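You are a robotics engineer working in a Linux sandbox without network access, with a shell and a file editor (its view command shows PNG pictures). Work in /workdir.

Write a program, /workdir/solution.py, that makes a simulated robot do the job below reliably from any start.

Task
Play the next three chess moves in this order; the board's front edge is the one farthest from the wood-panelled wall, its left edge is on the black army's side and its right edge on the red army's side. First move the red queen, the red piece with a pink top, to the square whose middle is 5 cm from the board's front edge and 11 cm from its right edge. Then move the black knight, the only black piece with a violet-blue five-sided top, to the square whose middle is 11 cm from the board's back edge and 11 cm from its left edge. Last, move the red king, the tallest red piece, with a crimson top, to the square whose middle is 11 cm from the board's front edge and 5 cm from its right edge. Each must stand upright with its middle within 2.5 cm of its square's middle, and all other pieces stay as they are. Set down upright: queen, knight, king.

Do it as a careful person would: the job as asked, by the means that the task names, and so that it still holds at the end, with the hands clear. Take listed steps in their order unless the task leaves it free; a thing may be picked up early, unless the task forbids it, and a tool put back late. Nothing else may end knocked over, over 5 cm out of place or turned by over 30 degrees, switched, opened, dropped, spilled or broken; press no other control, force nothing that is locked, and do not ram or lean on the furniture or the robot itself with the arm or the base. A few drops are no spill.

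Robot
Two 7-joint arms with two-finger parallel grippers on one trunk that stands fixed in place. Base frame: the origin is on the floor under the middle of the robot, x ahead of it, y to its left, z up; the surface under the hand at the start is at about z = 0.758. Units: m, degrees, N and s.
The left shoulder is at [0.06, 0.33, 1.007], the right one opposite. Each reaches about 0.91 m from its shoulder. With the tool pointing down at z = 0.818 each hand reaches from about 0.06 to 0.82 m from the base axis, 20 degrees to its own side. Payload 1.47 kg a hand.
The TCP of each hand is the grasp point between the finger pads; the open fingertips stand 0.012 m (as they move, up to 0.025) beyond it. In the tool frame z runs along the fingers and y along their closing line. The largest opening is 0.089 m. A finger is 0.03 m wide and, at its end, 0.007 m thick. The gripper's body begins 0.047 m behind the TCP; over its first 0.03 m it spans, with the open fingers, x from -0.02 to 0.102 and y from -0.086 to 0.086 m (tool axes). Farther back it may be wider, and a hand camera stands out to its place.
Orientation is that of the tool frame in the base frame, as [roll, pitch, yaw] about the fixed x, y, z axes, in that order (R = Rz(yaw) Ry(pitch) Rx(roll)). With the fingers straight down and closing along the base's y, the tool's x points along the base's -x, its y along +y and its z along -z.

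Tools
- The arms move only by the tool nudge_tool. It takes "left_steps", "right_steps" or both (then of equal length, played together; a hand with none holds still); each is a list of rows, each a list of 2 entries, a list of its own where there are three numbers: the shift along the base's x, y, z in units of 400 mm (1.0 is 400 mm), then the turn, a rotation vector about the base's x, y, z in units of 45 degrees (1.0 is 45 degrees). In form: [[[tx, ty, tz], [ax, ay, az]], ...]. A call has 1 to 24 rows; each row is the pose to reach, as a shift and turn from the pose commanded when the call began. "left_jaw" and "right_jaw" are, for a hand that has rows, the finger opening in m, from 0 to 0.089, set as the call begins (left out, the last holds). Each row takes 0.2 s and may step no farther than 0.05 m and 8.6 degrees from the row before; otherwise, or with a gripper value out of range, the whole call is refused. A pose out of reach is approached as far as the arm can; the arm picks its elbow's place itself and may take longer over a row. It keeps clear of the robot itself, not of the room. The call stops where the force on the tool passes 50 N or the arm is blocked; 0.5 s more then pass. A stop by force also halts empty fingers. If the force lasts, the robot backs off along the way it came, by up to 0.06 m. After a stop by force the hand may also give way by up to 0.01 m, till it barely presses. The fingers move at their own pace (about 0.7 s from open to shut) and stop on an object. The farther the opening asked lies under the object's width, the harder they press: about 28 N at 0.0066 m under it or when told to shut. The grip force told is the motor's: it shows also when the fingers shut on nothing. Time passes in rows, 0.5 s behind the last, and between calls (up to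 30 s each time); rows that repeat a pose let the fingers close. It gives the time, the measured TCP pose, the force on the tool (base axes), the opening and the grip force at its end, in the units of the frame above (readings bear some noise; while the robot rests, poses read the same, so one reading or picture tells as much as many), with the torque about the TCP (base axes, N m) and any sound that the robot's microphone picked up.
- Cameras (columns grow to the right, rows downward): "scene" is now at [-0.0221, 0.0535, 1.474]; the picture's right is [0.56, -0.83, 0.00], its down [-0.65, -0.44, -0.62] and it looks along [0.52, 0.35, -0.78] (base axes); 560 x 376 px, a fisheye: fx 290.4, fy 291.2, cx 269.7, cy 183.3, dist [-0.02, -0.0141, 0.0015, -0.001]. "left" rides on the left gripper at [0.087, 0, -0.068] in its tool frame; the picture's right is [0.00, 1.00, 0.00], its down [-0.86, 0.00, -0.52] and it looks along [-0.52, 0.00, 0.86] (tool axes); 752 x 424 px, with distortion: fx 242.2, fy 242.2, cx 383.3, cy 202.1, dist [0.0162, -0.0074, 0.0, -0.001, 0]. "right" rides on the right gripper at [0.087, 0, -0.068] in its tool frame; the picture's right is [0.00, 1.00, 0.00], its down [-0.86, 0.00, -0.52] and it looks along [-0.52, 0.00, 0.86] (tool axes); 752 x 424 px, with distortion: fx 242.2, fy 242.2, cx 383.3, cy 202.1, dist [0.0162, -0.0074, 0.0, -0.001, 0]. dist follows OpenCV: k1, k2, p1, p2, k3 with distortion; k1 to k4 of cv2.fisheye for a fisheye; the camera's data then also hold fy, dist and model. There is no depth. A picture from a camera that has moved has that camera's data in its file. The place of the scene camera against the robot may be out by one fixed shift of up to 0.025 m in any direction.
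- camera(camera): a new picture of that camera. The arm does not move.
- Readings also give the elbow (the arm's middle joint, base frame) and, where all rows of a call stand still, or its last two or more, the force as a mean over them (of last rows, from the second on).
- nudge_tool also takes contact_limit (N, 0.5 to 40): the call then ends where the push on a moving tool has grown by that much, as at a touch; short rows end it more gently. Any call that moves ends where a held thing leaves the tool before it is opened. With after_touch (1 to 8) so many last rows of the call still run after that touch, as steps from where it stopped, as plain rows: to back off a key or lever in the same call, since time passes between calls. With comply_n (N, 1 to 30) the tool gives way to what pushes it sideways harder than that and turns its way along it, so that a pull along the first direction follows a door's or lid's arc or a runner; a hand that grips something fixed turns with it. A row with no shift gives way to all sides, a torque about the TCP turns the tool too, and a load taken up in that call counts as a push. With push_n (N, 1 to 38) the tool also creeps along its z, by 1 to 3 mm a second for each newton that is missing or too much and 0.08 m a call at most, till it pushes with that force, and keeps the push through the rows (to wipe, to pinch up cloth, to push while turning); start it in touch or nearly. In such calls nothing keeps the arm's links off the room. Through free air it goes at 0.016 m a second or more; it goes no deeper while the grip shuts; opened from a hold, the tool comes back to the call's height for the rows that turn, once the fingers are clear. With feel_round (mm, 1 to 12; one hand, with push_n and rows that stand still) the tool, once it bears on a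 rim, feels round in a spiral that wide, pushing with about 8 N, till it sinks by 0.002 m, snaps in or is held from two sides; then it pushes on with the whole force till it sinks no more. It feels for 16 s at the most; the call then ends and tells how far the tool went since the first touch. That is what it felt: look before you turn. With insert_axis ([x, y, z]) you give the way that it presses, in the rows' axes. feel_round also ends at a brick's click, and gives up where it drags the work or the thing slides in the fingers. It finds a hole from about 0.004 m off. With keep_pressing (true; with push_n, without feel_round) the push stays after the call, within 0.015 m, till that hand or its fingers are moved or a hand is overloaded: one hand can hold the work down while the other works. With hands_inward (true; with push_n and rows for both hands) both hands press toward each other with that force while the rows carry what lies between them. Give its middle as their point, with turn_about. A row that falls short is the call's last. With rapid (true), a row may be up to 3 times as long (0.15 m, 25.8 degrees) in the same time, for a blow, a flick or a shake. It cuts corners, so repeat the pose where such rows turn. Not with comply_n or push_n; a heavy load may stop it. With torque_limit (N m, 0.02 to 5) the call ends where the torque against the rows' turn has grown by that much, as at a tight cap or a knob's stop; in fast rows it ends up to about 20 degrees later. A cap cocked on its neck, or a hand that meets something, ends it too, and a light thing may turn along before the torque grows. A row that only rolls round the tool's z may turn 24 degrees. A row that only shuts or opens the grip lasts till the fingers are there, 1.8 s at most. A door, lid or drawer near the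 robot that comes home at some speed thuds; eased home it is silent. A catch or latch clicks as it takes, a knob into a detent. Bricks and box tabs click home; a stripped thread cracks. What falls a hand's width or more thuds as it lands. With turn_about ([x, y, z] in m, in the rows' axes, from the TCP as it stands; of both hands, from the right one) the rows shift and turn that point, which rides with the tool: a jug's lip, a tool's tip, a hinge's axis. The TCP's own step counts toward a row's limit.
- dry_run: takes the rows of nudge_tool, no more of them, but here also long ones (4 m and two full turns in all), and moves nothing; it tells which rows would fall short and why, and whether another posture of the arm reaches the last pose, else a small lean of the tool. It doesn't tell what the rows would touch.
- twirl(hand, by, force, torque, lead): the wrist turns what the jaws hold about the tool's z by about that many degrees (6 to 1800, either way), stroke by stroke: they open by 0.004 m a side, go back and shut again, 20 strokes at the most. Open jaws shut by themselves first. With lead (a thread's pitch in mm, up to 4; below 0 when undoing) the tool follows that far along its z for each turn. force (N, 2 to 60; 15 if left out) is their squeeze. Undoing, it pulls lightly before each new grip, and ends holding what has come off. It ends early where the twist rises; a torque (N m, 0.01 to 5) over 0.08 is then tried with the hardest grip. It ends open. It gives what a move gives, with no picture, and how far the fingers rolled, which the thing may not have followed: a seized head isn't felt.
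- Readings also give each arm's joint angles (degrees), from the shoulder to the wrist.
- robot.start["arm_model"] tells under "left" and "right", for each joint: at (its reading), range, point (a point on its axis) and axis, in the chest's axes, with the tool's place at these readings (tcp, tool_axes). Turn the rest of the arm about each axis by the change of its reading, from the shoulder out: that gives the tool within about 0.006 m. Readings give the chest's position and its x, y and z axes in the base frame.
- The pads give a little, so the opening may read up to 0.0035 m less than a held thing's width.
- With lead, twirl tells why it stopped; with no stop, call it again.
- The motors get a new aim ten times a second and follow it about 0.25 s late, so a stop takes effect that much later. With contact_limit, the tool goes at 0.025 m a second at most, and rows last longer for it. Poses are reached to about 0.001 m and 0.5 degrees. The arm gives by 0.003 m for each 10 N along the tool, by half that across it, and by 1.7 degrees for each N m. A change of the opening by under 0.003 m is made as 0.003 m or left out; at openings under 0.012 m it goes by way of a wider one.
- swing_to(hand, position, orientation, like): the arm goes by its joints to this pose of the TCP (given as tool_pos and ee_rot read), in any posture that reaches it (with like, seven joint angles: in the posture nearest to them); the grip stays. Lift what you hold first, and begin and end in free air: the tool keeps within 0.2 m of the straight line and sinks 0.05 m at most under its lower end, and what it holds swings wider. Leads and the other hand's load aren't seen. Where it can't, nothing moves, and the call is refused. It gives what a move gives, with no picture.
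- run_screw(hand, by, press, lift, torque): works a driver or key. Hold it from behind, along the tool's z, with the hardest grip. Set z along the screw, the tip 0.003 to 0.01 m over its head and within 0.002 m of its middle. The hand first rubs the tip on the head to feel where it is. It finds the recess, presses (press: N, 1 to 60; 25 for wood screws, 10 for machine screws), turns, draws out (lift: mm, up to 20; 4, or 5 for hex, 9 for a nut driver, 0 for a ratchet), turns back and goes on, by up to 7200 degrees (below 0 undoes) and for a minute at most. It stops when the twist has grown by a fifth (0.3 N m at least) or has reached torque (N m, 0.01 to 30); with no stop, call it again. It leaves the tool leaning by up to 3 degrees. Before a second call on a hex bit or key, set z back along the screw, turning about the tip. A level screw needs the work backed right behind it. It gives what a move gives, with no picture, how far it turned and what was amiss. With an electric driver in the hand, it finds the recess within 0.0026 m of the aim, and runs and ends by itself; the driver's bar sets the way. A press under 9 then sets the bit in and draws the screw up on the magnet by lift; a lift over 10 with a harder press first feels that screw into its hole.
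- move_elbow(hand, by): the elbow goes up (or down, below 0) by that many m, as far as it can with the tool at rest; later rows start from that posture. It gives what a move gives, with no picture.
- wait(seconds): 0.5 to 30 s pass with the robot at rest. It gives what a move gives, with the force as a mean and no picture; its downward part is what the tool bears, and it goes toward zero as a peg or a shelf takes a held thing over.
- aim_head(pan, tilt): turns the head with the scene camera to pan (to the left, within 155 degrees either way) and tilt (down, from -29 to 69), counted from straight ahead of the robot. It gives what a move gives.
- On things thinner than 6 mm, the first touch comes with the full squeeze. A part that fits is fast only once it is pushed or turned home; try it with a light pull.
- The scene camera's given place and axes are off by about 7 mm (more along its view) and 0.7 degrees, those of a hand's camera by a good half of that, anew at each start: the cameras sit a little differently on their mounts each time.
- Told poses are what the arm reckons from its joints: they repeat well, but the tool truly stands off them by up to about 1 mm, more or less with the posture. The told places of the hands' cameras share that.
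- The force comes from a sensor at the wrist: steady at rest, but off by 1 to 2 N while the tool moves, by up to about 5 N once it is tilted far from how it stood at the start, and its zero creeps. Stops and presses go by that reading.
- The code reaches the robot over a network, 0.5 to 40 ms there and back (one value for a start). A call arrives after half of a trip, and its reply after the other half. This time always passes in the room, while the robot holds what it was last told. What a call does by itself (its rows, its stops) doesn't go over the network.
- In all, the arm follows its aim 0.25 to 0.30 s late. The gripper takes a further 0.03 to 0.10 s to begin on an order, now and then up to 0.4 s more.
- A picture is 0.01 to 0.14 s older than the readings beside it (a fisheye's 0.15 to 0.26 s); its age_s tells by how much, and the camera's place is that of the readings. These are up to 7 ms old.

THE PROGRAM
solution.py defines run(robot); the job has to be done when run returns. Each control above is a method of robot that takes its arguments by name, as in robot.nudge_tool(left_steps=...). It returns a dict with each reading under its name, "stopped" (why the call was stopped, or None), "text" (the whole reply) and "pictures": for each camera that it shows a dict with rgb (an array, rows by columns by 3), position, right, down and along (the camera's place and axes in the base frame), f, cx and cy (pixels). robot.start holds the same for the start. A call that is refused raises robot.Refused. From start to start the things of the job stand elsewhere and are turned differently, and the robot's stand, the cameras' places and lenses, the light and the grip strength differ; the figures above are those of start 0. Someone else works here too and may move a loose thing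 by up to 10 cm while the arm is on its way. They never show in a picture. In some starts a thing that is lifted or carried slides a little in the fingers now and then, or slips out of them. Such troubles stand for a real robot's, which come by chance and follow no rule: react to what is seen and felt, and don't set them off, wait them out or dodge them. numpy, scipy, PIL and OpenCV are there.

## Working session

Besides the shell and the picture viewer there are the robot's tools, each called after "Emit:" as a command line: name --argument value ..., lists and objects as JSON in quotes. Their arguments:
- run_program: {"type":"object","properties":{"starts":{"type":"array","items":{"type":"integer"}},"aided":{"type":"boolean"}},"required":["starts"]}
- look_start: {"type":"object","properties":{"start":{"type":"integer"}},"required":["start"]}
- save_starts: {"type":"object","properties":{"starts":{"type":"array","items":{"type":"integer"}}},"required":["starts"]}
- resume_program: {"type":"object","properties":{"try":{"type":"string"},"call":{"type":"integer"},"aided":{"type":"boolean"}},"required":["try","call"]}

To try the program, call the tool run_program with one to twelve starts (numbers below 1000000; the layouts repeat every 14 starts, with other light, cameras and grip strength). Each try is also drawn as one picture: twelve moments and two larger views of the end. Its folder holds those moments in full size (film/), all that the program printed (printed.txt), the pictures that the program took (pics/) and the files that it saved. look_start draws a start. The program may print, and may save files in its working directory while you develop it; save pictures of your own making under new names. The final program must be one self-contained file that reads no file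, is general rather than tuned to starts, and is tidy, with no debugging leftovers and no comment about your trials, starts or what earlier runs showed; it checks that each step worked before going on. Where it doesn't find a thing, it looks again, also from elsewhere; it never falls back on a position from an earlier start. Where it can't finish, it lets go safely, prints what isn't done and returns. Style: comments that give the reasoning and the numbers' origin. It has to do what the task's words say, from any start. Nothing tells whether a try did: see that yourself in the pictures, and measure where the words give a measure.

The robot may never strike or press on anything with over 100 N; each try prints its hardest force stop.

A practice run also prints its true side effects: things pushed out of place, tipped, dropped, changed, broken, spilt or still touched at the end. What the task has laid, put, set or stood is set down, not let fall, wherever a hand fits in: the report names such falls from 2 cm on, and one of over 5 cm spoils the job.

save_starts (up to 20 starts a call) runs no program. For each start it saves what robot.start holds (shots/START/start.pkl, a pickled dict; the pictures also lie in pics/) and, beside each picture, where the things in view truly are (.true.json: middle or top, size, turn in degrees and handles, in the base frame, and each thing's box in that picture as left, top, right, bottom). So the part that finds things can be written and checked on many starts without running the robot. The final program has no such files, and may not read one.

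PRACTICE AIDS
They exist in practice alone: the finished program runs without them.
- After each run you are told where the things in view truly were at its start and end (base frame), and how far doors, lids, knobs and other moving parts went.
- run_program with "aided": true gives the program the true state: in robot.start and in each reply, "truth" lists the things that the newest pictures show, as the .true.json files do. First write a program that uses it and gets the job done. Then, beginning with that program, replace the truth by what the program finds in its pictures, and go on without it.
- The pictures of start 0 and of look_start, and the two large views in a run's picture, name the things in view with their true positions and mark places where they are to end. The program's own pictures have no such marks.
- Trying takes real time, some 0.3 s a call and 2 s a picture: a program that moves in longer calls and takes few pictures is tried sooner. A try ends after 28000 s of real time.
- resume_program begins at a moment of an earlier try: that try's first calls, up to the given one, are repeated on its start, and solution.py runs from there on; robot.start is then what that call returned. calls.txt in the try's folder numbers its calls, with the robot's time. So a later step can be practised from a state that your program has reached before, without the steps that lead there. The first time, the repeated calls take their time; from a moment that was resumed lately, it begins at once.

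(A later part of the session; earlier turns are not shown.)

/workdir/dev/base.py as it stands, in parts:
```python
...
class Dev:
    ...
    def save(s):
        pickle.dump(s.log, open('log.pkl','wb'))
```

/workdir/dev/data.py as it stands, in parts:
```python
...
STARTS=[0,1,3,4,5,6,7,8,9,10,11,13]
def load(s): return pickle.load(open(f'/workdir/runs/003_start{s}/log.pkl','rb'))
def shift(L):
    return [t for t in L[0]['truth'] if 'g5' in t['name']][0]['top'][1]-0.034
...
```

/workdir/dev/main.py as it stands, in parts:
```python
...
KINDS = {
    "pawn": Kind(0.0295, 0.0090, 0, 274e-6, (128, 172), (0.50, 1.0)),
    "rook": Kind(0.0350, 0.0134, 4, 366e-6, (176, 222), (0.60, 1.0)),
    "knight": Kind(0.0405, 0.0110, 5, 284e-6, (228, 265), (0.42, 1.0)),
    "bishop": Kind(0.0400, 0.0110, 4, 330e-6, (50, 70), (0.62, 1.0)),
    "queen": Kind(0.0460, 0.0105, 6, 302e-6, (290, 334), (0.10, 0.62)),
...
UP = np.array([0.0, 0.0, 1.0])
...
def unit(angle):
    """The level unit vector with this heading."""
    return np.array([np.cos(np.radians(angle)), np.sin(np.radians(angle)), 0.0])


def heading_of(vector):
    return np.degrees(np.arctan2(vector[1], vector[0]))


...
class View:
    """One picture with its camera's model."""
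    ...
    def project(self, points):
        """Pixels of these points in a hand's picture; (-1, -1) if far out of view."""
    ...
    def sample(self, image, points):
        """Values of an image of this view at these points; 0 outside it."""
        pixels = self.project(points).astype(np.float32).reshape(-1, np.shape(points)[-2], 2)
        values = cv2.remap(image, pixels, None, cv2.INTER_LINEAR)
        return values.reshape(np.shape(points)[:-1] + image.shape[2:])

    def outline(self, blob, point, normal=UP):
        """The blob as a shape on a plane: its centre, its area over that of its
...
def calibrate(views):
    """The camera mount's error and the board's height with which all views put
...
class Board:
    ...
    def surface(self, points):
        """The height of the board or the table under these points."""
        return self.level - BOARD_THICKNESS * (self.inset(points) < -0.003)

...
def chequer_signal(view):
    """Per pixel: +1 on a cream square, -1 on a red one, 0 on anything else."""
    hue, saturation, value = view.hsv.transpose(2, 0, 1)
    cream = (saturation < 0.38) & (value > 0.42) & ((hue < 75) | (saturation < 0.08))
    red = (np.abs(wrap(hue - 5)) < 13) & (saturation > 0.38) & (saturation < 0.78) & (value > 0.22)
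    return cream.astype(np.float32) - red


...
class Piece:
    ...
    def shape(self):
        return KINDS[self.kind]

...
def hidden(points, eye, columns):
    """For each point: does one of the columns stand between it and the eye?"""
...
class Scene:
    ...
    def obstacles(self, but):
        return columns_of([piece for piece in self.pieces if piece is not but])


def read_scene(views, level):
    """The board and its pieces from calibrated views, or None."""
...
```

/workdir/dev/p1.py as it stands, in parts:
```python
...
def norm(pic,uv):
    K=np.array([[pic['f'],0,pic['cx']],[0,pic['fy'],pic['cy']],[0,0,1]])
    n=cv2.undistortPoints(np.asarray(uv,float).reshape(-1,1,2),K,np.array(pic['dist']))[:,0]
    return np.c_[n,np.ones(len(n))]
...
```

```bash
cd /workdir; cat dev/main.py
```

```text
"""Play three chess moves with a two-armed robot.

The head camera finds the board roughly.  A hand camera then looks at it from
several sides, which gives the error of that camera's mount, the board's pose
and every piece.  Each move is planned against that model, checked in a picture
before the fingers close and before they open, and judged by a fresh survey.

Lengths are in metres and angles in degrees, all in the robot's base frame.
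"""
from collections import namedtuple
from dataclasses import dataclass, field

import cv2
import numpy as np
from scipy.optimize import least_squares, minimize
from scipy.sparse import coo_matrix
from scipy.sparse.csgraph import dijkstra
from scipy.spatial import cKDTree
from scipy.spatial.transform import Rotation

# ------------------------------------------------------------------ the job

Move = namedtuple("Move", "army kind edges")
MOVES = (
    Move("red", "queen", {"front": 0.05, "right": 0.11}),
    Move("black", "knight", {"back": 0.11, "left": 0.11}),
    Move("red", "king", {"front": 0.11, "right": 0.05}),
)
ALLOWED_MISS = 0.025    # from the task
CLOSE_ENOUGH = 0.008    # a third of that: the piece then stands on its own square
ATTEMPTS = 8            # per move

# ------------------------------------------------------- the set, as measured

# The pieces are prisms with coloured tops.  radius: to a corner; sides: 0 if
# round; area: of the top as the cameras show it (blur adds about 5 %).  The
# hue and saturation bands reach about halfway to the next colour in the scene.
Kind = namedtuple("Kind", "height radius sides area hue saturation")
KINDS = {
    "pawn": Kind(0.0295, 0.0090, 0, 274e-6, (128, 172), (0.50, 1.0)),
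    "rook": Kind(0.0350, 0.0134, 4, 366e-6, (176, 222), (0.60, 1.0)),
    "knight": Kind(0.0405, 0.0110, 5, 284e-6, (228, 265), (0.42, 1.0)),
    "bishop": Kind(0.0400, 0.0110, 4, 330e-6, (50, 70), (0.62, 1.0)),
    "queen": Kind(0.0460, 0.0105, 6, 302e-6, (290, 334), (0.10, 0.62)),
    "king": Kind(0.0510, 0.0103, 8, 307e-6, (328, 351), (0.62, 1.0)),
}
TALLEST = max(kind.height for kind in KINDS.values())
SQUARE = 0.028
HINGE_GAP = 0.004                       # between the folding board's halves
BOARD_HALF = np.array([0.1235, 0.125])  # middle to back edge, middle to left edge
BOARD_THICKNESS = 0.020
TABLE_GUESS = 0.758                     # from the task; only aims the first views

# ---------------------------------------------------------------- the robot

UP = np.array([0.0, 0.0, 1.0])
FULL_OPENING = 0.089
FINGERTIP = 0.025       # beyond the TCP, at the small openings used here
FINGER_HALF_WIDTH = 0.015
# (distance from the tip, thickness there): 7 mm at the end by the data sheet,
# 12.5 mm from 18 mm up and 17 mm at the knuckle by the hand camera, with 1 mm added.
FINGER_PROFILE = ((0.0, 0.008), (0.006, 0.009), (0.012, 0.011), (0.018, 0.0135),
                  (0.025, 0.014), (0.032, 0.015), (0.040, 0.018), (0.055, 0.035))
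BODY_BEHIND, BODY_X, BODY_Y = 0.047, (-0.02, 0.102), 0.086      # from the data sheet
CAMERA_IN_TOOL = np.array([0.087, 0.0, -0.068])
# The fingers hide the lower part of a hand's picture, so views are aimed with
# this ray, 12 degrees above the picture's middle (tool axes).
AIMING_RAY = np.array([-np.sin(np.radians(19)), 0.0, np.cos(np.radians(19))])
ROW_TIME, ROW_SHIFT, ROW_TURN, MAX_ROWS = 0.2, 0.045, 8.0, 21   # inside a call's limits

JAW_PLAY = 0.004        # per side on the way down: three times the calibration error
MIN_CLEARANCE = 0.0015  # the calibration error
GOOD_CLEARANCE = 0.005
HOVER = 0.02            # fingertips over the tallest piece
SLOW, CARRY, FAST = 0.025, 0.05, 0.22   # m/s


class Retry(Exception):
    """A step did not go as planned: look again and plan anew."""


class GiveUp(Exception):
    """The job cannot be finished."""


def unit(angle):
    """The level unit vector with this heading."""
    return np.array([np.cos(np.radians(angle)), np.sin(np.radians(angle)), 0.0])


def heading_of(vector):
    return np.degrees(np.arctan2(vector[1], vector[0]))


def wrap(angle, period=360.0):
    return (angle + period / 2) % period - period / 2


def level_distance(a, b):
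    return np.hypot(a[..., 0] - b[..., 0], a[..., 1] - b[..., 1])


# ------------------------------------------------------------------- vision

Blob = namedtuple("Blob", "kind pixels")
Outline = namedtuple("Outline", "centre size roundness corner")


class View:
    """One picture with its camera's model."""

    def __init__(self, picture, mount_error=np.zeros(6)):
        self.picture = picture
        self.rgb = np.asarray(picture["rgb"])
        self.matrix = np.array([[picture["f"], 0, picture["cx"]],
                                [0, picture.get("fy", picture["f"]), picture["cy"]], [0, 0, 1.0]])
        self.distortion = np.array(picture.get("dist", np.zeros(4)), float)
        smooth = cv2.GaussianBlur(self.rgb.astype(np.float32) / 255, (0, 0), 0.7)
        self.hsv = cv2.cvtColor(smooth, cv2.COLOR_RGB2HSV)
        self.blobs = self._find_blobs()
        self.correct(mount_error)

    def correct(self, mount_error):
        """Apply a shift and a rotation vector (radians), both in the camera's axes."""
        told = np.array([self.picture[axis] for axis in ("right", "down", "along")]).T
        self.position = self.picture["position"] + told @ mount_error[:3]
        self.axes = told @ Rotation.from_rotvec(mount_error[3:]).as_matrix()

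    def _find_blobs(self):
        """Patches in a top's colour that lie wholly inside the picture."""
        hue, saturation, value = self.hsv.transpose(2, 0, 1)
        last = np.array(hue.shape[::-1]) - 1
        blobs = []
        for name, kind in KINDS.items():
            mask = ((hue > kind.hue[0]) & (hue < kind.hue[1]) & (value > 0.25)
                    & (saturation > kind.saturation[0]) & (saturation <= kind.saturation[1]))
            mask = cv2.morphologyEx(mask.astype(np.uint8), cv2.MORPH_OPEN, np.ones((3, 3), np.uint8))
            count, labels, boxes, _ = cv2.connectedComponentsWithStats(mask, connectivity=4)
            for label in range(1, count):
                left, top, width, height, _ = boxes[label]
                rows, columns = np.nonzero(labels[top:top + height, left:left + width] == label)
                pixels = np.c_[columns + left, rows + top]
                # The hue carries on into the dark, blurred rim: keep the bright part.
                brightness = value[pixels[:, 1], pixels[:, 0]]
                pixels = pixels[brightness > 0.68 * np.percentile(brightness, 65)]
                if len(pixels) >= 9 and pixels.min() > 0 and (pixels.max(0) < last).all():
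                    blobs.append(Blob(name, pixels))
        return blobs

    def rays(self, pixels):
        """Directions through these pixels, scaled to a depth of 1."""
        fisheye = self.picture.get("model") == "fisheye"
        undistort = cv2.fisheye.undistortPoints if fisheye else cv2.undistortPoints
        flat = undistort(np.asarray(pixels, float).reshape(-1, 1, 2), self.matrix, self.distortion)
        return np.c_[flat[:, 0], np.ones(len(flat))] @ self.axes.T

    def project(self, points):
        """Pixels of these points in a hand's picture; (-1, -1) if far out of view."""
        local = (np.reshape(points, (-1, 3)) - self.position) @ self.axes
        ahead = local[:, 2] > 0.5 * np.linalg.norm(local[:, :2], axis=1)
        x, y = (local[:, :2] / np.where(ahead, local[:, 2], 1.0)[:, None]).T
        k1, k2, p1, p2 = self.distortion[:4]
        r2 = x * x + y * y
        radial = 1 + k1 * r2 + k2 * r2 * r2
        bent = np.c_[x * radial + 2 * p1 * x * y + p2 * (r2 + 2 * x * x),
                     y * radial + 2 * p2 * x * y + p1 * (r2 + 2 * y * y), np.ones(len(x))]
        return np.where(ahead[:, None], bent @ self.matrix[:2].T, -1.0)

    def sample(self, image, points):
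        """Values of an image of this view at these points; 0 outside it."""
        pixels = self.project(points).astype(np.float32).reshape(-1, np.shape(points)[-2], 2)
        values = cv2.remap(image, pixels, None, cv2.INTER_LINEAR)
        return values.reshape(np.shape(points)[:-1] + image.shape[2:])

    def outline(self, blob, point, normal=UP):
        """The blob as a shape on a plane: its centre, its area over that of its
        kind's top, the ratio of its axes and the heading of one of its corners."""
        kind = KINDS[blob.kind]
        rays = self.rays(blob.pixels)
        facing = rays @ normal
        depth = (point - self.position) @ normal / facing
        points = self.position + rays * depth[:, None]
        areas = depth ** 2 / np.abs(facing) / self.matrix[0, 0] / self.matrix[1, 1]
        centre = np.average(points, axis=0, weights=areas)
        spread = np.linalg.eigvalsh(np.cov((points - centre).T, aweights=areas))
        # A regular polygon's n-th complex moment points to n times a corner's heading.
        moment = np.sum(areas * ((points - centre) @ [1, 1j, 0]) ** kind.sides)
        return Outline(centre, areas.sum() / kind.area if depth.min() > 0 else 0.0,
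                       np.sqrt(max(spread[1], 0) / spread[2]),
                       np.degrees(np.angle(moment)) / max(kind.sides, 1))

    def standing_top(self, blob, level):
        """The blob's outline if it fits the whole top of a piece standing at this level."""
        outline = self.outline(blob, UP * (level + KINDS[blob.kind].height))
        return outline if 0.7 < outline.size < 1.3 and outline.roundness > 0.84 else None

    def glare(self):
        """The share of the picture that is burnt out to white."""
        return np.mean(self.rgb.min(axis=2) > 245)


def find_pawn_cluster(view):
    """The middle of the densest group of green tops, or None."""
    pixels = [blob.pixels.mean(0) for blob in view.blobs if blob.kind == "pawn"]
    if len(pixels) < 5:
        return None
    rays = view.rays(pixels)
    rays = rays[rays[:, 2] < -0.1]
    height = TABLE_GUESS + BOARD_THICKNESS + KINDS["pawn"].height
    points = view.position + rays * ((height - view.position[2]) / rays[:, 2:])
    together = level_distance(points[:, None], points) < 0.22    # pawns share the board's middle
    if not together.any() or together.sum(1).max() < 5:
        return None
    group = points[together[together.sum(1).argmax()]]
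    return (np.percentile(group, 10, axis=0) + np.percentile(group, 90, axis=0)) / 2


def match_tops(views, level, tolerance):
    """Lists of (view's index, kind, top's centre), one per piece that several views agree on."""
    groups = []
    for index, view in enumerate(views):
        for blob in view.blobs:
            outline = view.standing_top(blob, level)
            if outline is None:
                continue
            entry = (index, blob.kind, outline.centre)
            for group in groups:
                if group[0][1] == blob.kind and level_distance(group[0][2], outline.centre) < tolerance:
                    group.append(entry)
                    break
            else:
                groups.append([entry])
    return [group for group in groups if len(group) > 1]


def calibrate(views):
    """The camera mount's error and the board's height with which all views put
    each top in the same place, or None.  The mount is told to be off by about
    4 mm and 0.4 degrees, as much as the play between the fingers and a piece."""
    levels = TABLE_GUESS + BOARD_THICKNESS + np.arange(-0.08, 0.081, 0.008)
    level = max(levels, key=lambda z: sum(len(group) ** 2 for group in match_tops(views, z, 0.008)))
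    unknowns = np.r_[np.zeros(6), level]
    for tolerance in (0.012, 0.006):
        groups = match_tops(views, unknowns[6], tolerance)
        if len(groups) < 10:
            return None
        owner = np.array([number for number, group in enumerate(groups) for _ in group])
        entries = [entry for group in groups for entry in group]
        seen_in = np.array([index for index, _, _ in entries])
        heights = np.array([KINDS[kind].height for _, kind, _ in entries])
        bearings = np.array([(centre - views[index].position) @ views[index].axes
                             for index, _, centre in entries])

        def disagreement(guess):
            for view in views:
                view.correct(guess[:6])
            eyes = np.array([view.position for view in views])[seen_in]
            rays = np.einsum("nij,nj->ni", np.array([view.axes for view in views])[seen_in], bearings)
            tops = (eyes + rays * ((guess[6] + heights - eyes[:, 2]) / rays[:, 2])[:, None])[:, :2]
            means = np.array([np.bincount(owner, axis) for axis in tops.T]) / np.bincount(owner)
            # Weights: 0.7 mm for a sighting; the told error for the mount.
            return np.r_[(tops - means.T[owner]).ravel() / 0.0007, guess[:3] / 0.005, guess[3:6] / 0.008]

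        unknowns = least_squares(disagreement, unknowns, loss="soft_l1", x_scale=0.001).x
        if np.median(np.abs(disagreement(unknowns))) > 2:
            return None
    return unknowns[:6], unknowns[6]


@dataclass
class Board:
    middle: np.ndarray      # of its top face
    heading: float          # from the front edge to the back edge

    @property
    def level(self):
        return self.middle[2]

    def to_world(self, local):
        """local: (toward the back, toward the left) from the middle."""
        return self.middle + np.asarray(local) @ np.array([unit(self.heading), unit(self.heading + 90)])

    def inset(self, points):
        """How far these points lie inside the board's rim (below 0: outside)."""
        local = (points - self.middle) @ np.array([unit(self.heading), unit(self.heading + 90)]).T
        return (BOARD_HALF - np.abs(local)).min(axis=-1)

    def surface(self, points):
        """The height of the board or the table under these points."""
        return self.level - BOARD_THICKNESS * (self.inset(points) < -0.003)

    def square(self, edges):
        """The middle of the square that lies nearest to these distances from the edges."""
        wanted = np.zeros(2)
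        for edge, distance in edges.items():
            axis, sign = {"back": (0, 1), "front": (0, -1), "left": (1, 1), "right": (1, -1)}[edge]
            wanted[axis] = sign * (BOARD_HALF[axis] - distance)
        files = (np.arange(8) - 3.5) * SQUARE
        ranks = files + np.sign(files) * HINGE_GAP / 2
        return self.to_world([line[np.abs(line - at).argmin()] for line, at in zip((files, ranks), wanted)])


def chequer_signal(view):
    """Per pixel: +1 on a cream square, -1 on a red one, 0 on anything else."""
    hue, saturation, value = view.hsv.transpose(2, 0, 1)
    cream = (saturation < 0.38) & (value > 0.42) & ((hue < 75) | (saturation < 0.08))
    red = (np.abs(wrap(hue - 5)) < 13) & (saturation > 0.38) & (saturation < 0.78) & (value > 0.22)
    return cream.astype(np.float32) - red


def fit_board(views, near, heading):
    """The board whose 8 x 8 squares best match the views, or None.  The front
    left square is cream, which rules out a fit that is off by one rank."""
    cell = 0.002
    offsets = np.arange(-110, 111) * cell
    grid = np.stack(np.meshgrid(offsets, offsets, indexing="ij"), axis=-1)
    ground = near + np.dstack([grid, np.zeros(grid.shape[:2])])
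    signal = np.mean([view.sample(chequer_signal(view), ground) for view in views], axis=0)

    def pattern(points, angle):
        back, left = points @ unit(angle)[:2], points @ unit(angle + 90)[:2]
        left = np.sign(left) * np.maximum(np.abs(left) - HINGE_GAP / 2, 0)
        waves = -np.sin(np.pi * back / SQUARE) * np.sin(np.pi * left / SQUARE)
        return np.where(np.maximum(np.abs(back), np.abs(left)) < 4 * SQUARE, waves, 0).astype(np.float32)

    reach = 70      # cells: the squares, turned any way, nearly fit
    window = grid[110 - reach:111 + reach, 110 - reach:111 + reach]
    best = (-np.inf,)
    for angle in heading + np.arange(-24, 25, 3):
        _, score, _, (column, row) = cv2.minMaxLoc(cv2.matchTemplate(signal, pattern(window, angle), cv2.TM_CCORR))
        best = max(best, (score, offsets[row + reach], offsets[column + reach], angle))
    scale = np.array([0.001, 0.001, 0.5])       # a like effect per unit of each unknown
    fit = minimize(lambda x: -np.sum(signal * pattern(grid - x[:2] * scale[:2], x[2] * scale[2]), dtype=float),
                   best[1:] / scale, method="Nelder-Mead",
                   options={"initial_simplex": best[1:] / scale + 2 * np.eye(4, 3), "xatol": 0.1, "fatol": 0.1})
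    # A bare board would score (2 / pi)^2 per cell; the pieces hide up to half of it.
    if -fit.fun < 0.3 * (2 / np.pi * 8 * SQUARE / cell) ** 2:
        return None
    x, y, angle = fit.x * scale
    return Board(near + [x, y, 0], angle)


@dataclass
class Piece:
    kind: str
    foot: np.ndarray        # the middle of its underside
    corner: float           # the heading of one of its top's corners
    seen_in: list = field(default_factory=list)
    army: str = ""

    @property
    def shape(self):
        return KINDS[self.kind]

    @property
    def top(self):
        return self.foot + UP * self.shape.height

    def columns(self):
        """Upright cylinders (x, y, radius, top's height) that enclose the piece."""
        return np.array([[*self.foot[:2], self.shape.radius, self.top[2]]])


def columns_of(pieces):
    return np.vstack([piece.columns() for piece in pieces] + [np.zeros((0, 4))])


def standing_pieces(view, level, board=None):
    """The pieces whose whole, level top this view shows, on the board or beside it."""
    pieces = []
    for blob in view.blobs:
        options = []
        for support in (level, level - BOARD_THICKNESS) if board else (level,):
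            outline = view.standing_top(blob, support)
            if outline and (board is None or (board.surface(outline.centre) == level) == (support == level)):
                options.append(outline)
        if options:
            best = min(options, key=lambda outline: abs(outline.size - 1))
            pieces.append(Piece(blob.kind, best.centre - UP * KINDS[blob.kind].height, best.corner))
    return pieces


def merge_sightings(views, level, board=None):
    """The pieces of all views, each once, with its army."""
    groups = []
    for index, view in enumerate(views):
        for piece in standing_pieces(view, level, board):
            piece.seen_in = [index]
            for group in groups:
                if group[0].kind == piece.kind and level_distance(group[0].foot, piece.foot) < 0.006:
                    group.append(piece)
                    break
            else:
                groups.append([piece])
    pieces = []
    for group in groups:
        sides = max(group[0].shape.sides, 1)
        corner = np.angle(sum(np.exp(1j * sides * np.radians(p.corner)) for p in group)) / sides
        pieces.append(Piece(group[0].kind, np.median([p.foot for p in group], axis=0),
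                            np.degrees(corner), [p.seen_in[0] for p in group]))
    for piece in pieces:
        piece.army = army_of(piece, [views[index] for index in piece.seen_in],
                             columns_of([other for other in pieces if other is not piece]))
    return pieces


def hidden(points, eye, columns):
    """For each point: does one of the columns stand between it and the eye?"""
    sight = eye - points
    steps = np.linspace(0.002, 0.06, 15)[:, None, None]     # rises to above any piece
    along = points + steps * sight / sight[:, 2:]
    inside = level_distance(along[:, :, None], columns) < columns[:, 2] + 0.001
    return np.any(inside & (along[:, :, None, 2] < columns[:, 3] + 0.001), axis=(0, 2))


def army_of(piece, views, others):
    """'red' or 'black' by the colour of the piece's side; '' if no view shows the side."""
    redness = []
    for view in views:
        toward = heading_of(view.position - piece.foot)
        side = np.array([piece.foot + 0.008 * unit(toward + turn) + UP * piece.shape.height * share
                         for turn in (-25, 0, 25) for share in (0.2, 0.35, 0.5, 0.65)])
        rim = view.project(piece.top + piece.shape.radius * unit(toward))
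        beyond_top = np.linalg.norm(view.project(side) - view.project(piece.top), axis=1)
        clear = beyond_top > np.linalg.norm(rim - view.project(piece.top)) + 2      # 2 pixels of blur
        colours = view.sample(view.rgb, side)[clear & ~hidden(side, view.position, others)].astype(float)
        redness += [(r - g) / (r + 20) for r, g, _ in colours if r > 0]
    if len(redness) < 3:
        return ""
    return "red" if np.median(redness) > 0.35 else "black"


@dataclass
class Scene:
    board: Board
    pieces: list
    views: list

    def find(self, move):
        """The move's piece if two views agree that it stands; the latest sighting counts."""
        found = [piece for piece in self.pieces
                 if (piece.army, piece.kind) == (move.army, move.kind) and len(piece.seen_in) > 1]
        return max(found, key=lambda piece: max(piece.seen_in), default=None)

    def obstacles(self, but):
        return columns_of([piece for piece in self.pieces if piece is not but])


def read_scene(views, level):
    """The board and its pieces from calibrated views, or None."""
    pieces = merge_sightings(views, level)
    red, black = ([piece.foot for piece in pieces if piece.army == army] for army in ("red", "black"))
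    if min(len(red), len(black)) < 3:
        return None
    # The black army is on the left, so for a player at the front edge the
    # back lies a right angle clockwise of the way from red to black.
    red, black = np.median(red, axis=0), np.median(black, axis=0)
    board = fit_board(views, (red + black) / 2, heading_of(black - red) - 90)
    return board and Scene(board, merge_sightings(views, level, board), views)
```

```bash
cd /workdir; cat dev/data.py; echo ------; cat dev/t1.py; echo ------; cat solution.py; ls runs; nproc
```

```text
import pickle, numpy as np
STARTS=[0,1,3,4,5,6,7,8,9,10,11,13]
def load(s): return pickle.load(open(f'/workdir/runs/003_start{s}/log.pkl','rb'))
def shift(L):
    return [t for t in L[0]['truth'] if 'g5' in t['name']][0]['top'][1]-0.034
def all_truth():
    T={}
    for s in STARTS:
        L=load(s); dy=shift(L)
        for l in L:
            for t in l['truth']:
                if 'centre' in t and t['name'].split()[-1] in('pawn','rook','knight','bishop','queen','king'):
                    c=np.array(t['centre'])-[0,dy,0]
                    k=[k for k in T if np.hypot(k[0]-c[0],k[1]-c[1])<0.004]
                    if not k: T[(c[0],c[1])]=(t['name'].split()[-1],t['foot_top_z'][1],t['yaw'])
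    return T
------
import sys; sys.path.insert(0,'/workdir/dev')
from data import *
import main as m, time
T=all_truth(); RED=[];BL=[]
for s in STARTS:
    L=load(s); dy=shift(L)
    c=m.find_pawn_cluster(m.View(L[0]['pic'])); print(s,'scene',None if c is None else (c-[0.7,0.05+dy,0]).round(3))
    for off in (1,7):
        t=time.time()
        V=[m.View(L[off+i]['pic']) for i in range(5)]
        err,level=m.calibrate(V); t1=time.time()
        for sub in ([0,1,2,3,4],[1,2,3]):
            sc=m.read_scene([V[i] for i in sub],level)
            b=sc.board
            g=[((b.square(mv.edges)-[x,y+dy,0.778])*1000).round(0)[:2] for mv,(x,y) in zip(m.MOVES,[(0.63,0.034),(0.712,0.066),(0.686,-0.022)])]
            wrong=[(p.kind,p.army,p.foot.round(3),p.seen_in) for p in sc.pieces if p.army!=('red' if p.foot[1]<b.middle[1] else 'black')]
            f=[sc.find(mv) for mv in m.MOVES]
            print('  ',off,len(sub),len(sc.pieces),round(b.heading,1),*g,[p and round(p.corner) for p in f],wrong,round(t1-t,1),round(time.time()-t1,1))
------
import numpy as np, pickle, time
from scipy.spatial.transform import Rotation as Rot

def tool_R(yaw, lean=0.0):
    return Rot.from_euler('ZY', [yaw, -lean], degrees=True).as_matrix() @ np.diag([1.0, -1.0, -1.0])

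class Hand:
    def __init__(s, robot, h):
        s.r=robot; s.h=h; s.last=robot.start; s.p,s.R=s.pose()
        s.sh=np.array([0.06,0.33 if h=='left' else -0.33,1.007])
    def pose(s):
        return np.array(s.last[s.h+'_tool_pos']), Rot.from_euler('xyz', s.last[s.h+'_ee_rot'], degrees=True).as_matrix()
    def go(s,p,R=None,jaw=None,step=0.045,**kw):
        if R is None: R=s.R
        d=np.array(p)-s.p; rv=Rot.from_matrix(R@s.R.T).as_rotvec(degrees=True)
        n=int(max(1,np.ceil(np.linalg.norm(d)/step),np.ceil(np.linalg.norm(rv)/8.4)))
        rows=[[list(d*(i/n)/0.4),list(rv*(i/n)/45)] for i in range(1,n+1)]
        a={s.h+'_steps':rows}
        if jaw is not None: a[s.h+'_jaw']=jaw
        s.last=s.r.nudge_tool(**a,**kw)
        s.p,s.R=np.array(p),R
        e1=s.pose()[0]-s.p
        s.last=s.r.wait(seconds=0.5)
        print('go',s.h,np.round(p,4),n,np.round(e1*1000,1),np.round((s.pose()[0]-s.p)*1000,1),s.last[s.h+'_joint angles'],s.last['stopped'])

def run(robot):
    log=[]
    H={h:Hand(robot,h) for h in ('left','right')}
    for h,sg in (('left',1),('right',-1)):
        H[h].go([0.45,sg*0.33,1.02],tool_R(180+sg*90,0))
        H[h].go([0.45,sg*0.33,1.02],tool_R(0,15))
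    robot.aim_head(pan=0,tilt=45); robot.wait(seconds=0.5)
    r=robot.camera(camera='scene')
    log.append(dict(hand='scene',pic=dict(r['pictures']['scene']),truth=r['truth']))
    g=[t for t in r['truth'] if 'g5' in t['name']][0]['top']
    c=np.array([0.70,g[1]+0.016,0.80])
    for h,sg in (('left',1),('right',-1)):
        hd=H[h]
        rad=np.degrees(np.arctan2(*(c-hd.sh)[1::-1]))
        for (dy,lean,dist) in [(0,25,0.27),(55,15,0.25),(0,45,0.23),(-55,15,0.25),(0,8,0.22)]:
            R=tool_R(rad+dy,lean)
            ray=R@np.array([-np.sin(np.radians(19)),0,np.cos(np.radians(19))])
            p=c-dist*ray-R@np.array([0.087,0,-0.067])
            hd.go(p,R)
            r=robot.camera(camera=h)
            pp,RR=hd.pose()
            log.append(dict(hand=h,p=pp,R=RR,pic=dict(r['pictures'][h]),truth=r['truth']))
        hd.go([0.45,sg*0.33,1.02],tool_R(0,15))
        r=robot.camera(camera=h); pp,RR=hd.pose()
        log.append(dict(hand=h+'_park',p=pp,R=RR,pic=dict(r['pictures'][h]),truth=r['truth']))
    pickle.dump(log,open('log.pkl','wb'))
002_start2
003_start0
003_start1
003_start10
003_start11
003_start13
003_start3
003_start4
003_start5
003_start6
003_start7
003_start8
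003_start9
2
```

```bash
cd /workdir; cat > dev/show.py <<'E'
import sys; sys.path.insert(0,'/workdir/dev')
from data import *
import cv2
s=int(sys.argv[1]); idx=[int(a) for a in sys.argv[2:]]
L=load(s)
ims=[cv2.resize(np.asarray(L[i]['pic']['rgb'])[20:290,200:570],None,fx=2,fy=2,interpolation=cv2.INTER_CUBIC) for i in idx]
rows=[np.hstack(ims[i:i+2]) for i in range(0,len(ims),2)]
cv2.imwrite('/tmp/show.png',np.vstack(rows)[:,:,::-1])
E
python3 dev/show.py 0 7 8 9 10
```

```text
(no output)
```

View /tmp/show.png

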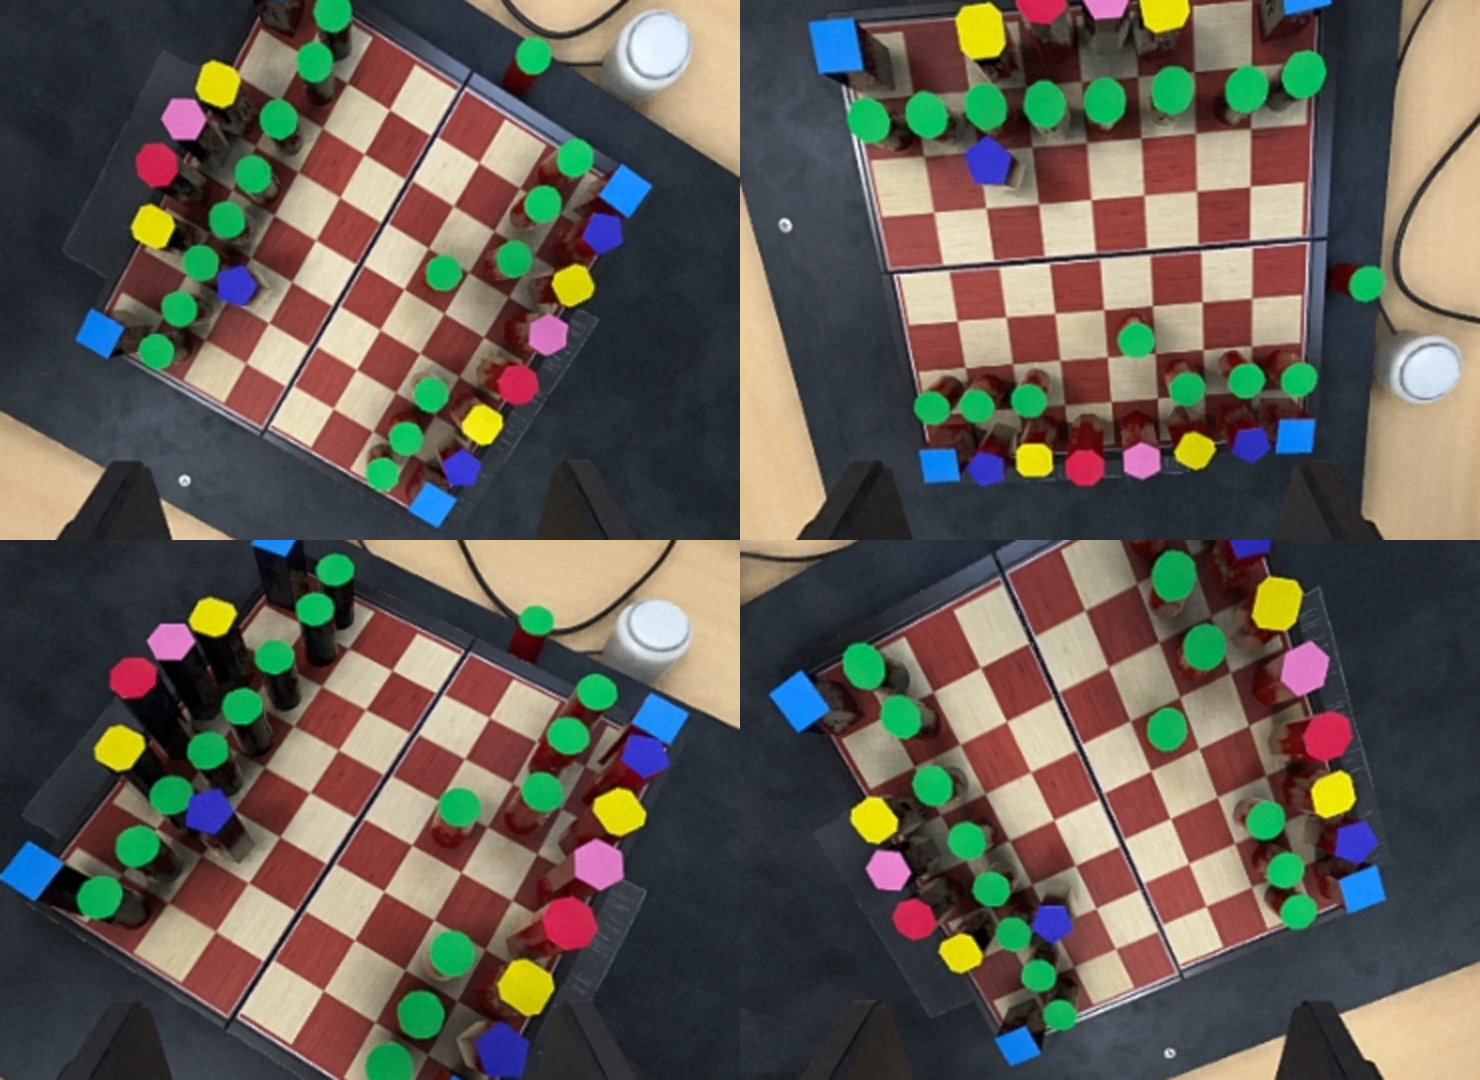

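```bash
cd /workdir; python3 - <<'E'
import re
s=open('dev/main.py').read()
s=s.replace('''            if outline and (board is None or (board.surface(outline.centre) == level) == (support == level)):''','''            if outline and (board is None or abs(board.surface(outline.centre) - support) < 0.005):''')
open('dev/main.py','w').write(s)
E
cat > dev/t2.py <<'E'
import sys; sys.path.insert(0,'/workdir/dev')
from data import *
import main as m, time, pickle
from main import *
rec=[]
for s in STARTS:
    L=load(s); dy=shift(L)
    for off in (1,7):
        V=[m.View(L[off+i]['pic']) for i in range(5)]
        err,level=m.calibrate(V)
        sc=m.read_scene(V,level)
        for piece in sc.pieces:
            others=sc.obstacles(piece)
            for vi in piece.seen_in:
                view=V[vi]
                toward = heading_of(view.position - piece.foot)
                shares=(0.2,0.35,0.5,0.65,0.8)
                side = np.array([piece.foot + 0.008 * unit(toward + turn) + UP * piece.shape.height * share for turn in (-25, 0, 25) for share in shares])
                sh=np.array([share for turn in (-25, 0, 25) for share in shares])
                rim = view.project(piece.top + piece.shape.radius * unit(toward))
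                beyond_top = np.linalg.norm(view.project(side) - view.project(piece.top), axis=1)
                clear = beyond_top - np.linalg.norm(rim - view.project(piece.top))
                hid=hidden(side, view.position, others)
                col=view.sample(view.rgb, side).astype(float)
                d=view.position-piece.top
                el=np.degrees(np.arctan2(np.hypot(*d[:2]),d[2]))
                cs=chequer_signal(view); white=np.median(view.rgb[cs>0],axis=0); redsq=np.median(view.rgb[cs<0],axis=0)
                for k in range(len(side)):
                    rec.append((s,off,list(KINDS).index(piece.kind),round(piece.foot[0],2),round(piece.foot[1]-dy,2),piece.foot[1]<sc.board.middle[1],vi,el,sh[k],clear[k],hid[k],*col[k],*white,*redsq))
np.save('/tmp/rec.npy',np.array(rec,float))
E
python3 dev/t2.py
python3 - <<'E'
import numpy as np
r=np.load('/tmp/rec.npy')
ok=(r[:,9]>2)&(r[:,10]==0)&(r[:,11]>0)
r=r[ok]
R,G,B=r[:,11:14].T
for name,f in [('ratio',(R-G)/(R+20)),('abs',(R-G)/(r[:,17]-r[:,18]))]:
  for lo,hi in [(10,20),(20,30),(30,40),(40,50),(50,80)]:
    m=(r[:,7]>lo)&(r[:,7]<=hi)
    print(name,lo,hi,m.sum(),'red',np.percentile(f[m&(r[:,5]==1)],[2,10,50,90]).round(2),'black',np.percentile(f[m&(r[:,5]==0)],[10,50,90,98]).round(2))
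E
```

```text
ratio 10 20 5512 red [0.1  0.19 0.35 0.61] black [0.02 0.12 0.4  0.5 ]
ratio 20 30 19119 red [0.15 0.27 0.46 0.68] black [0.03 0.14 0.34 0.45]
ratio 30 40 9118 red [0.13 0.29 0.51 0.7 ] black [-0.12  0.11  0.27  0.4 ]
ratio 40 50 3426 red [-0.04  0.4   0.64  0.75] black [-0.05  0.06  0.2   0.31]
ratio 50 80 339 red [-0.33  0.47  0.68  0.74] black [0.   0.05 0.12 0.14]
abs 10 20 5512 red [0.17 0.32 0.58 0.91] black [0.03 0.16 0.39 0.49]
abs 20 30 19119 red [0.21 0.37 0.63 0.98] black [0.03 0.12 0.27 0.37]
abs 30 40 9118 red [0.13 0.31 0.62 0.97] black [-0.06  0.08  0.19  0.27]
abs 40 50 3426 red [-0.05  0.42  0.93  1.18] black [-0.02  0.03  0.12  0.17]
abs 50 80 339 red [-0.34  0.54  0.72  0.97] black [0.   0.03 0.09 0.1 ]
```

```bash
cd /workdir; python3 - <<'E'
import numpy as np, collections
r=np.load('/tmp/rec.npy')
ok=(r[:,9]>2)&(r[:,10]==0)&(r[:,11]>0)
r=r[ok]
R,G,B=r[:,11:14].T
f=(R-G)/(r[:,17]-r[:,18])
for sub in ([0,1,2,3,4],[1,2,3],[0,2],[0,4]):
  for agg in ('median','mean'):
    D=collections.defaultdict(list)
    for row,v in zip(r,f):
        if row[6] in sub and row[2] in (2,4,5): D[tuple(row[:6])].append(v)
    P=collections.defaultdict(list)
    for k,v in D.items():
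        if len(v)>=3: P[(int(k[2]),round(k[3]/0.03),k[5])].append(getattr(np,agg)(v))
    print(sub,agg,{k:(len(v),round(min(v),2),round(max(v),2)) for k,v in sorted(P.items())}.__repr__().replace('np.float64',''))
E
```

```text
[0, 1, 2, 3, 4] median {(2, 21, (1.0)): (24, (0.29), (0.51)), (2, 22, (0.0)): (24, (0.09), (0.21)), (2, 26, (1.0)): (24, (0.56), (0.86)), (4, 24, (0.0)): (24, (0.05), (0.11)), (4, 24, (1.0)): (24, (0.73), (0.98)), (5, 23, (0.0)): (24, (0.08), (0.16)), (5, 23, (1.0)): (24, (0.86), (1.05))}
[0, 1, 2, 3, 4] mean {(2, 21, (1.0)): (24, (0.36), (0.57)), (2, 22, (0.0)): (24, (0.11), (0.21)), (2, 26, (1.0)): (24, (0.6), (0.87)), (4, 24, (0.0)): (24, (0.06), (0.11)), (4, 24, (1.0)): (24, (0.74), (0.99)), (5, 23, (0.0)): (24, (0.1), (0.19)), (5, 23, (1.0)): (24, (0.82), (0.99))}
[1, 2, 3] median {(2, 21, (1.0)): (24, (0.26), (0.51)), (2, 22, (0.0)): (24, (0.08), (0.22)), (2, 26, (1.0)): (24, (0.6), (0.86)), (4, 24, (0.0)): (23, (0.04), (0.12)), (4, 24, (1.0)): (24, (0.75), (1.0)), (5, 23, (0.0)): (24, (0.06), (0.19)), (5, 23, (1.0)): (24, (0.86), (1.07))}
[1, 2, 3] mean {(2, 21, (1.0)): (24, (0.33), (0.59)), (2, 22, (0.0)): (24, (0.11), (0.23)), (2, 26, (1.0)): (24, (0.65), (0.87)), (4, 24, (0.0)): (23, (0.05), (0.13)), (4, 24, (1.0)): (24, (0.77), (1.01)), (5, 23, (0.0)): (24, (0.06), (0.19)), (5, 23, (1.0)): (24, (0.83), (1.0))}
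[0, 2] median {(2, 21, (1.0)): (24, (0.22), (0.59)), (2, 22, (0.0)): (21, (0.11), (0.25)), (2, 26, (1.0)): (24, (0.62), (0.96)), (4, 24, (0.0)): (24, (0.03), (0.14)), (4, 24, (1.0)): (23, (0.66), (1.12)), (5, 23, (0.0)): (24, (0.03), (0.22)), (5, 23, (1.0)): (24, (0.65), (1.14))}
[0, 2] mean {(2, 21, (1.0)): (24, (0.25), (0.67)), (2, 22, (0.0)): (21, (0.14), (0.26)), (2, 26, (1.0)): (24, (0.72), (0.98)), (4, 24, (0.0)): (24, (0.05), (0.18)), (4, 24, (1.0)): (23, (0.68), (1.11)), (5, 23, (0.0)): (24, (0.04), (0.24)), (5, 23, (1.0)): (24, (0.72), (1.12))}
[0, 4] median {(2, 21, (1.0)): (24, (0.31), (0.47)), (2, 22, (0.0)): (24, (0.09), (0.23)), (2, 26, (1.0)): (24, (0.5), (0.94)), (4, 24, (0.0)): (24, (0.04), (0.12)), (4, 24, (1.0)): (23, (0.69), (0.93)), (5, 23, (0.0)): (24, (0.1), (0.17)), (5, 23, (1.0)): (24, (0.86), (1.06))}
[0, 4] mean {(2, 21, (1.0)): (24, (0.39), (0.54)), (2, 22, (0.0)): (24, (0.1), (0.21)), (2, 26, (1.0)): (24, (0.52), (0.89)), (4, 24, (0.0)): (24, (0.05), (0.11)), (4, 24, (1.0)): (23, (0.69), (0.98)), (5, 23, (0.0)): (24, (0.11), (0.2)), (5, 23, (1.0)): (24, (0.79), (1.02))}
```

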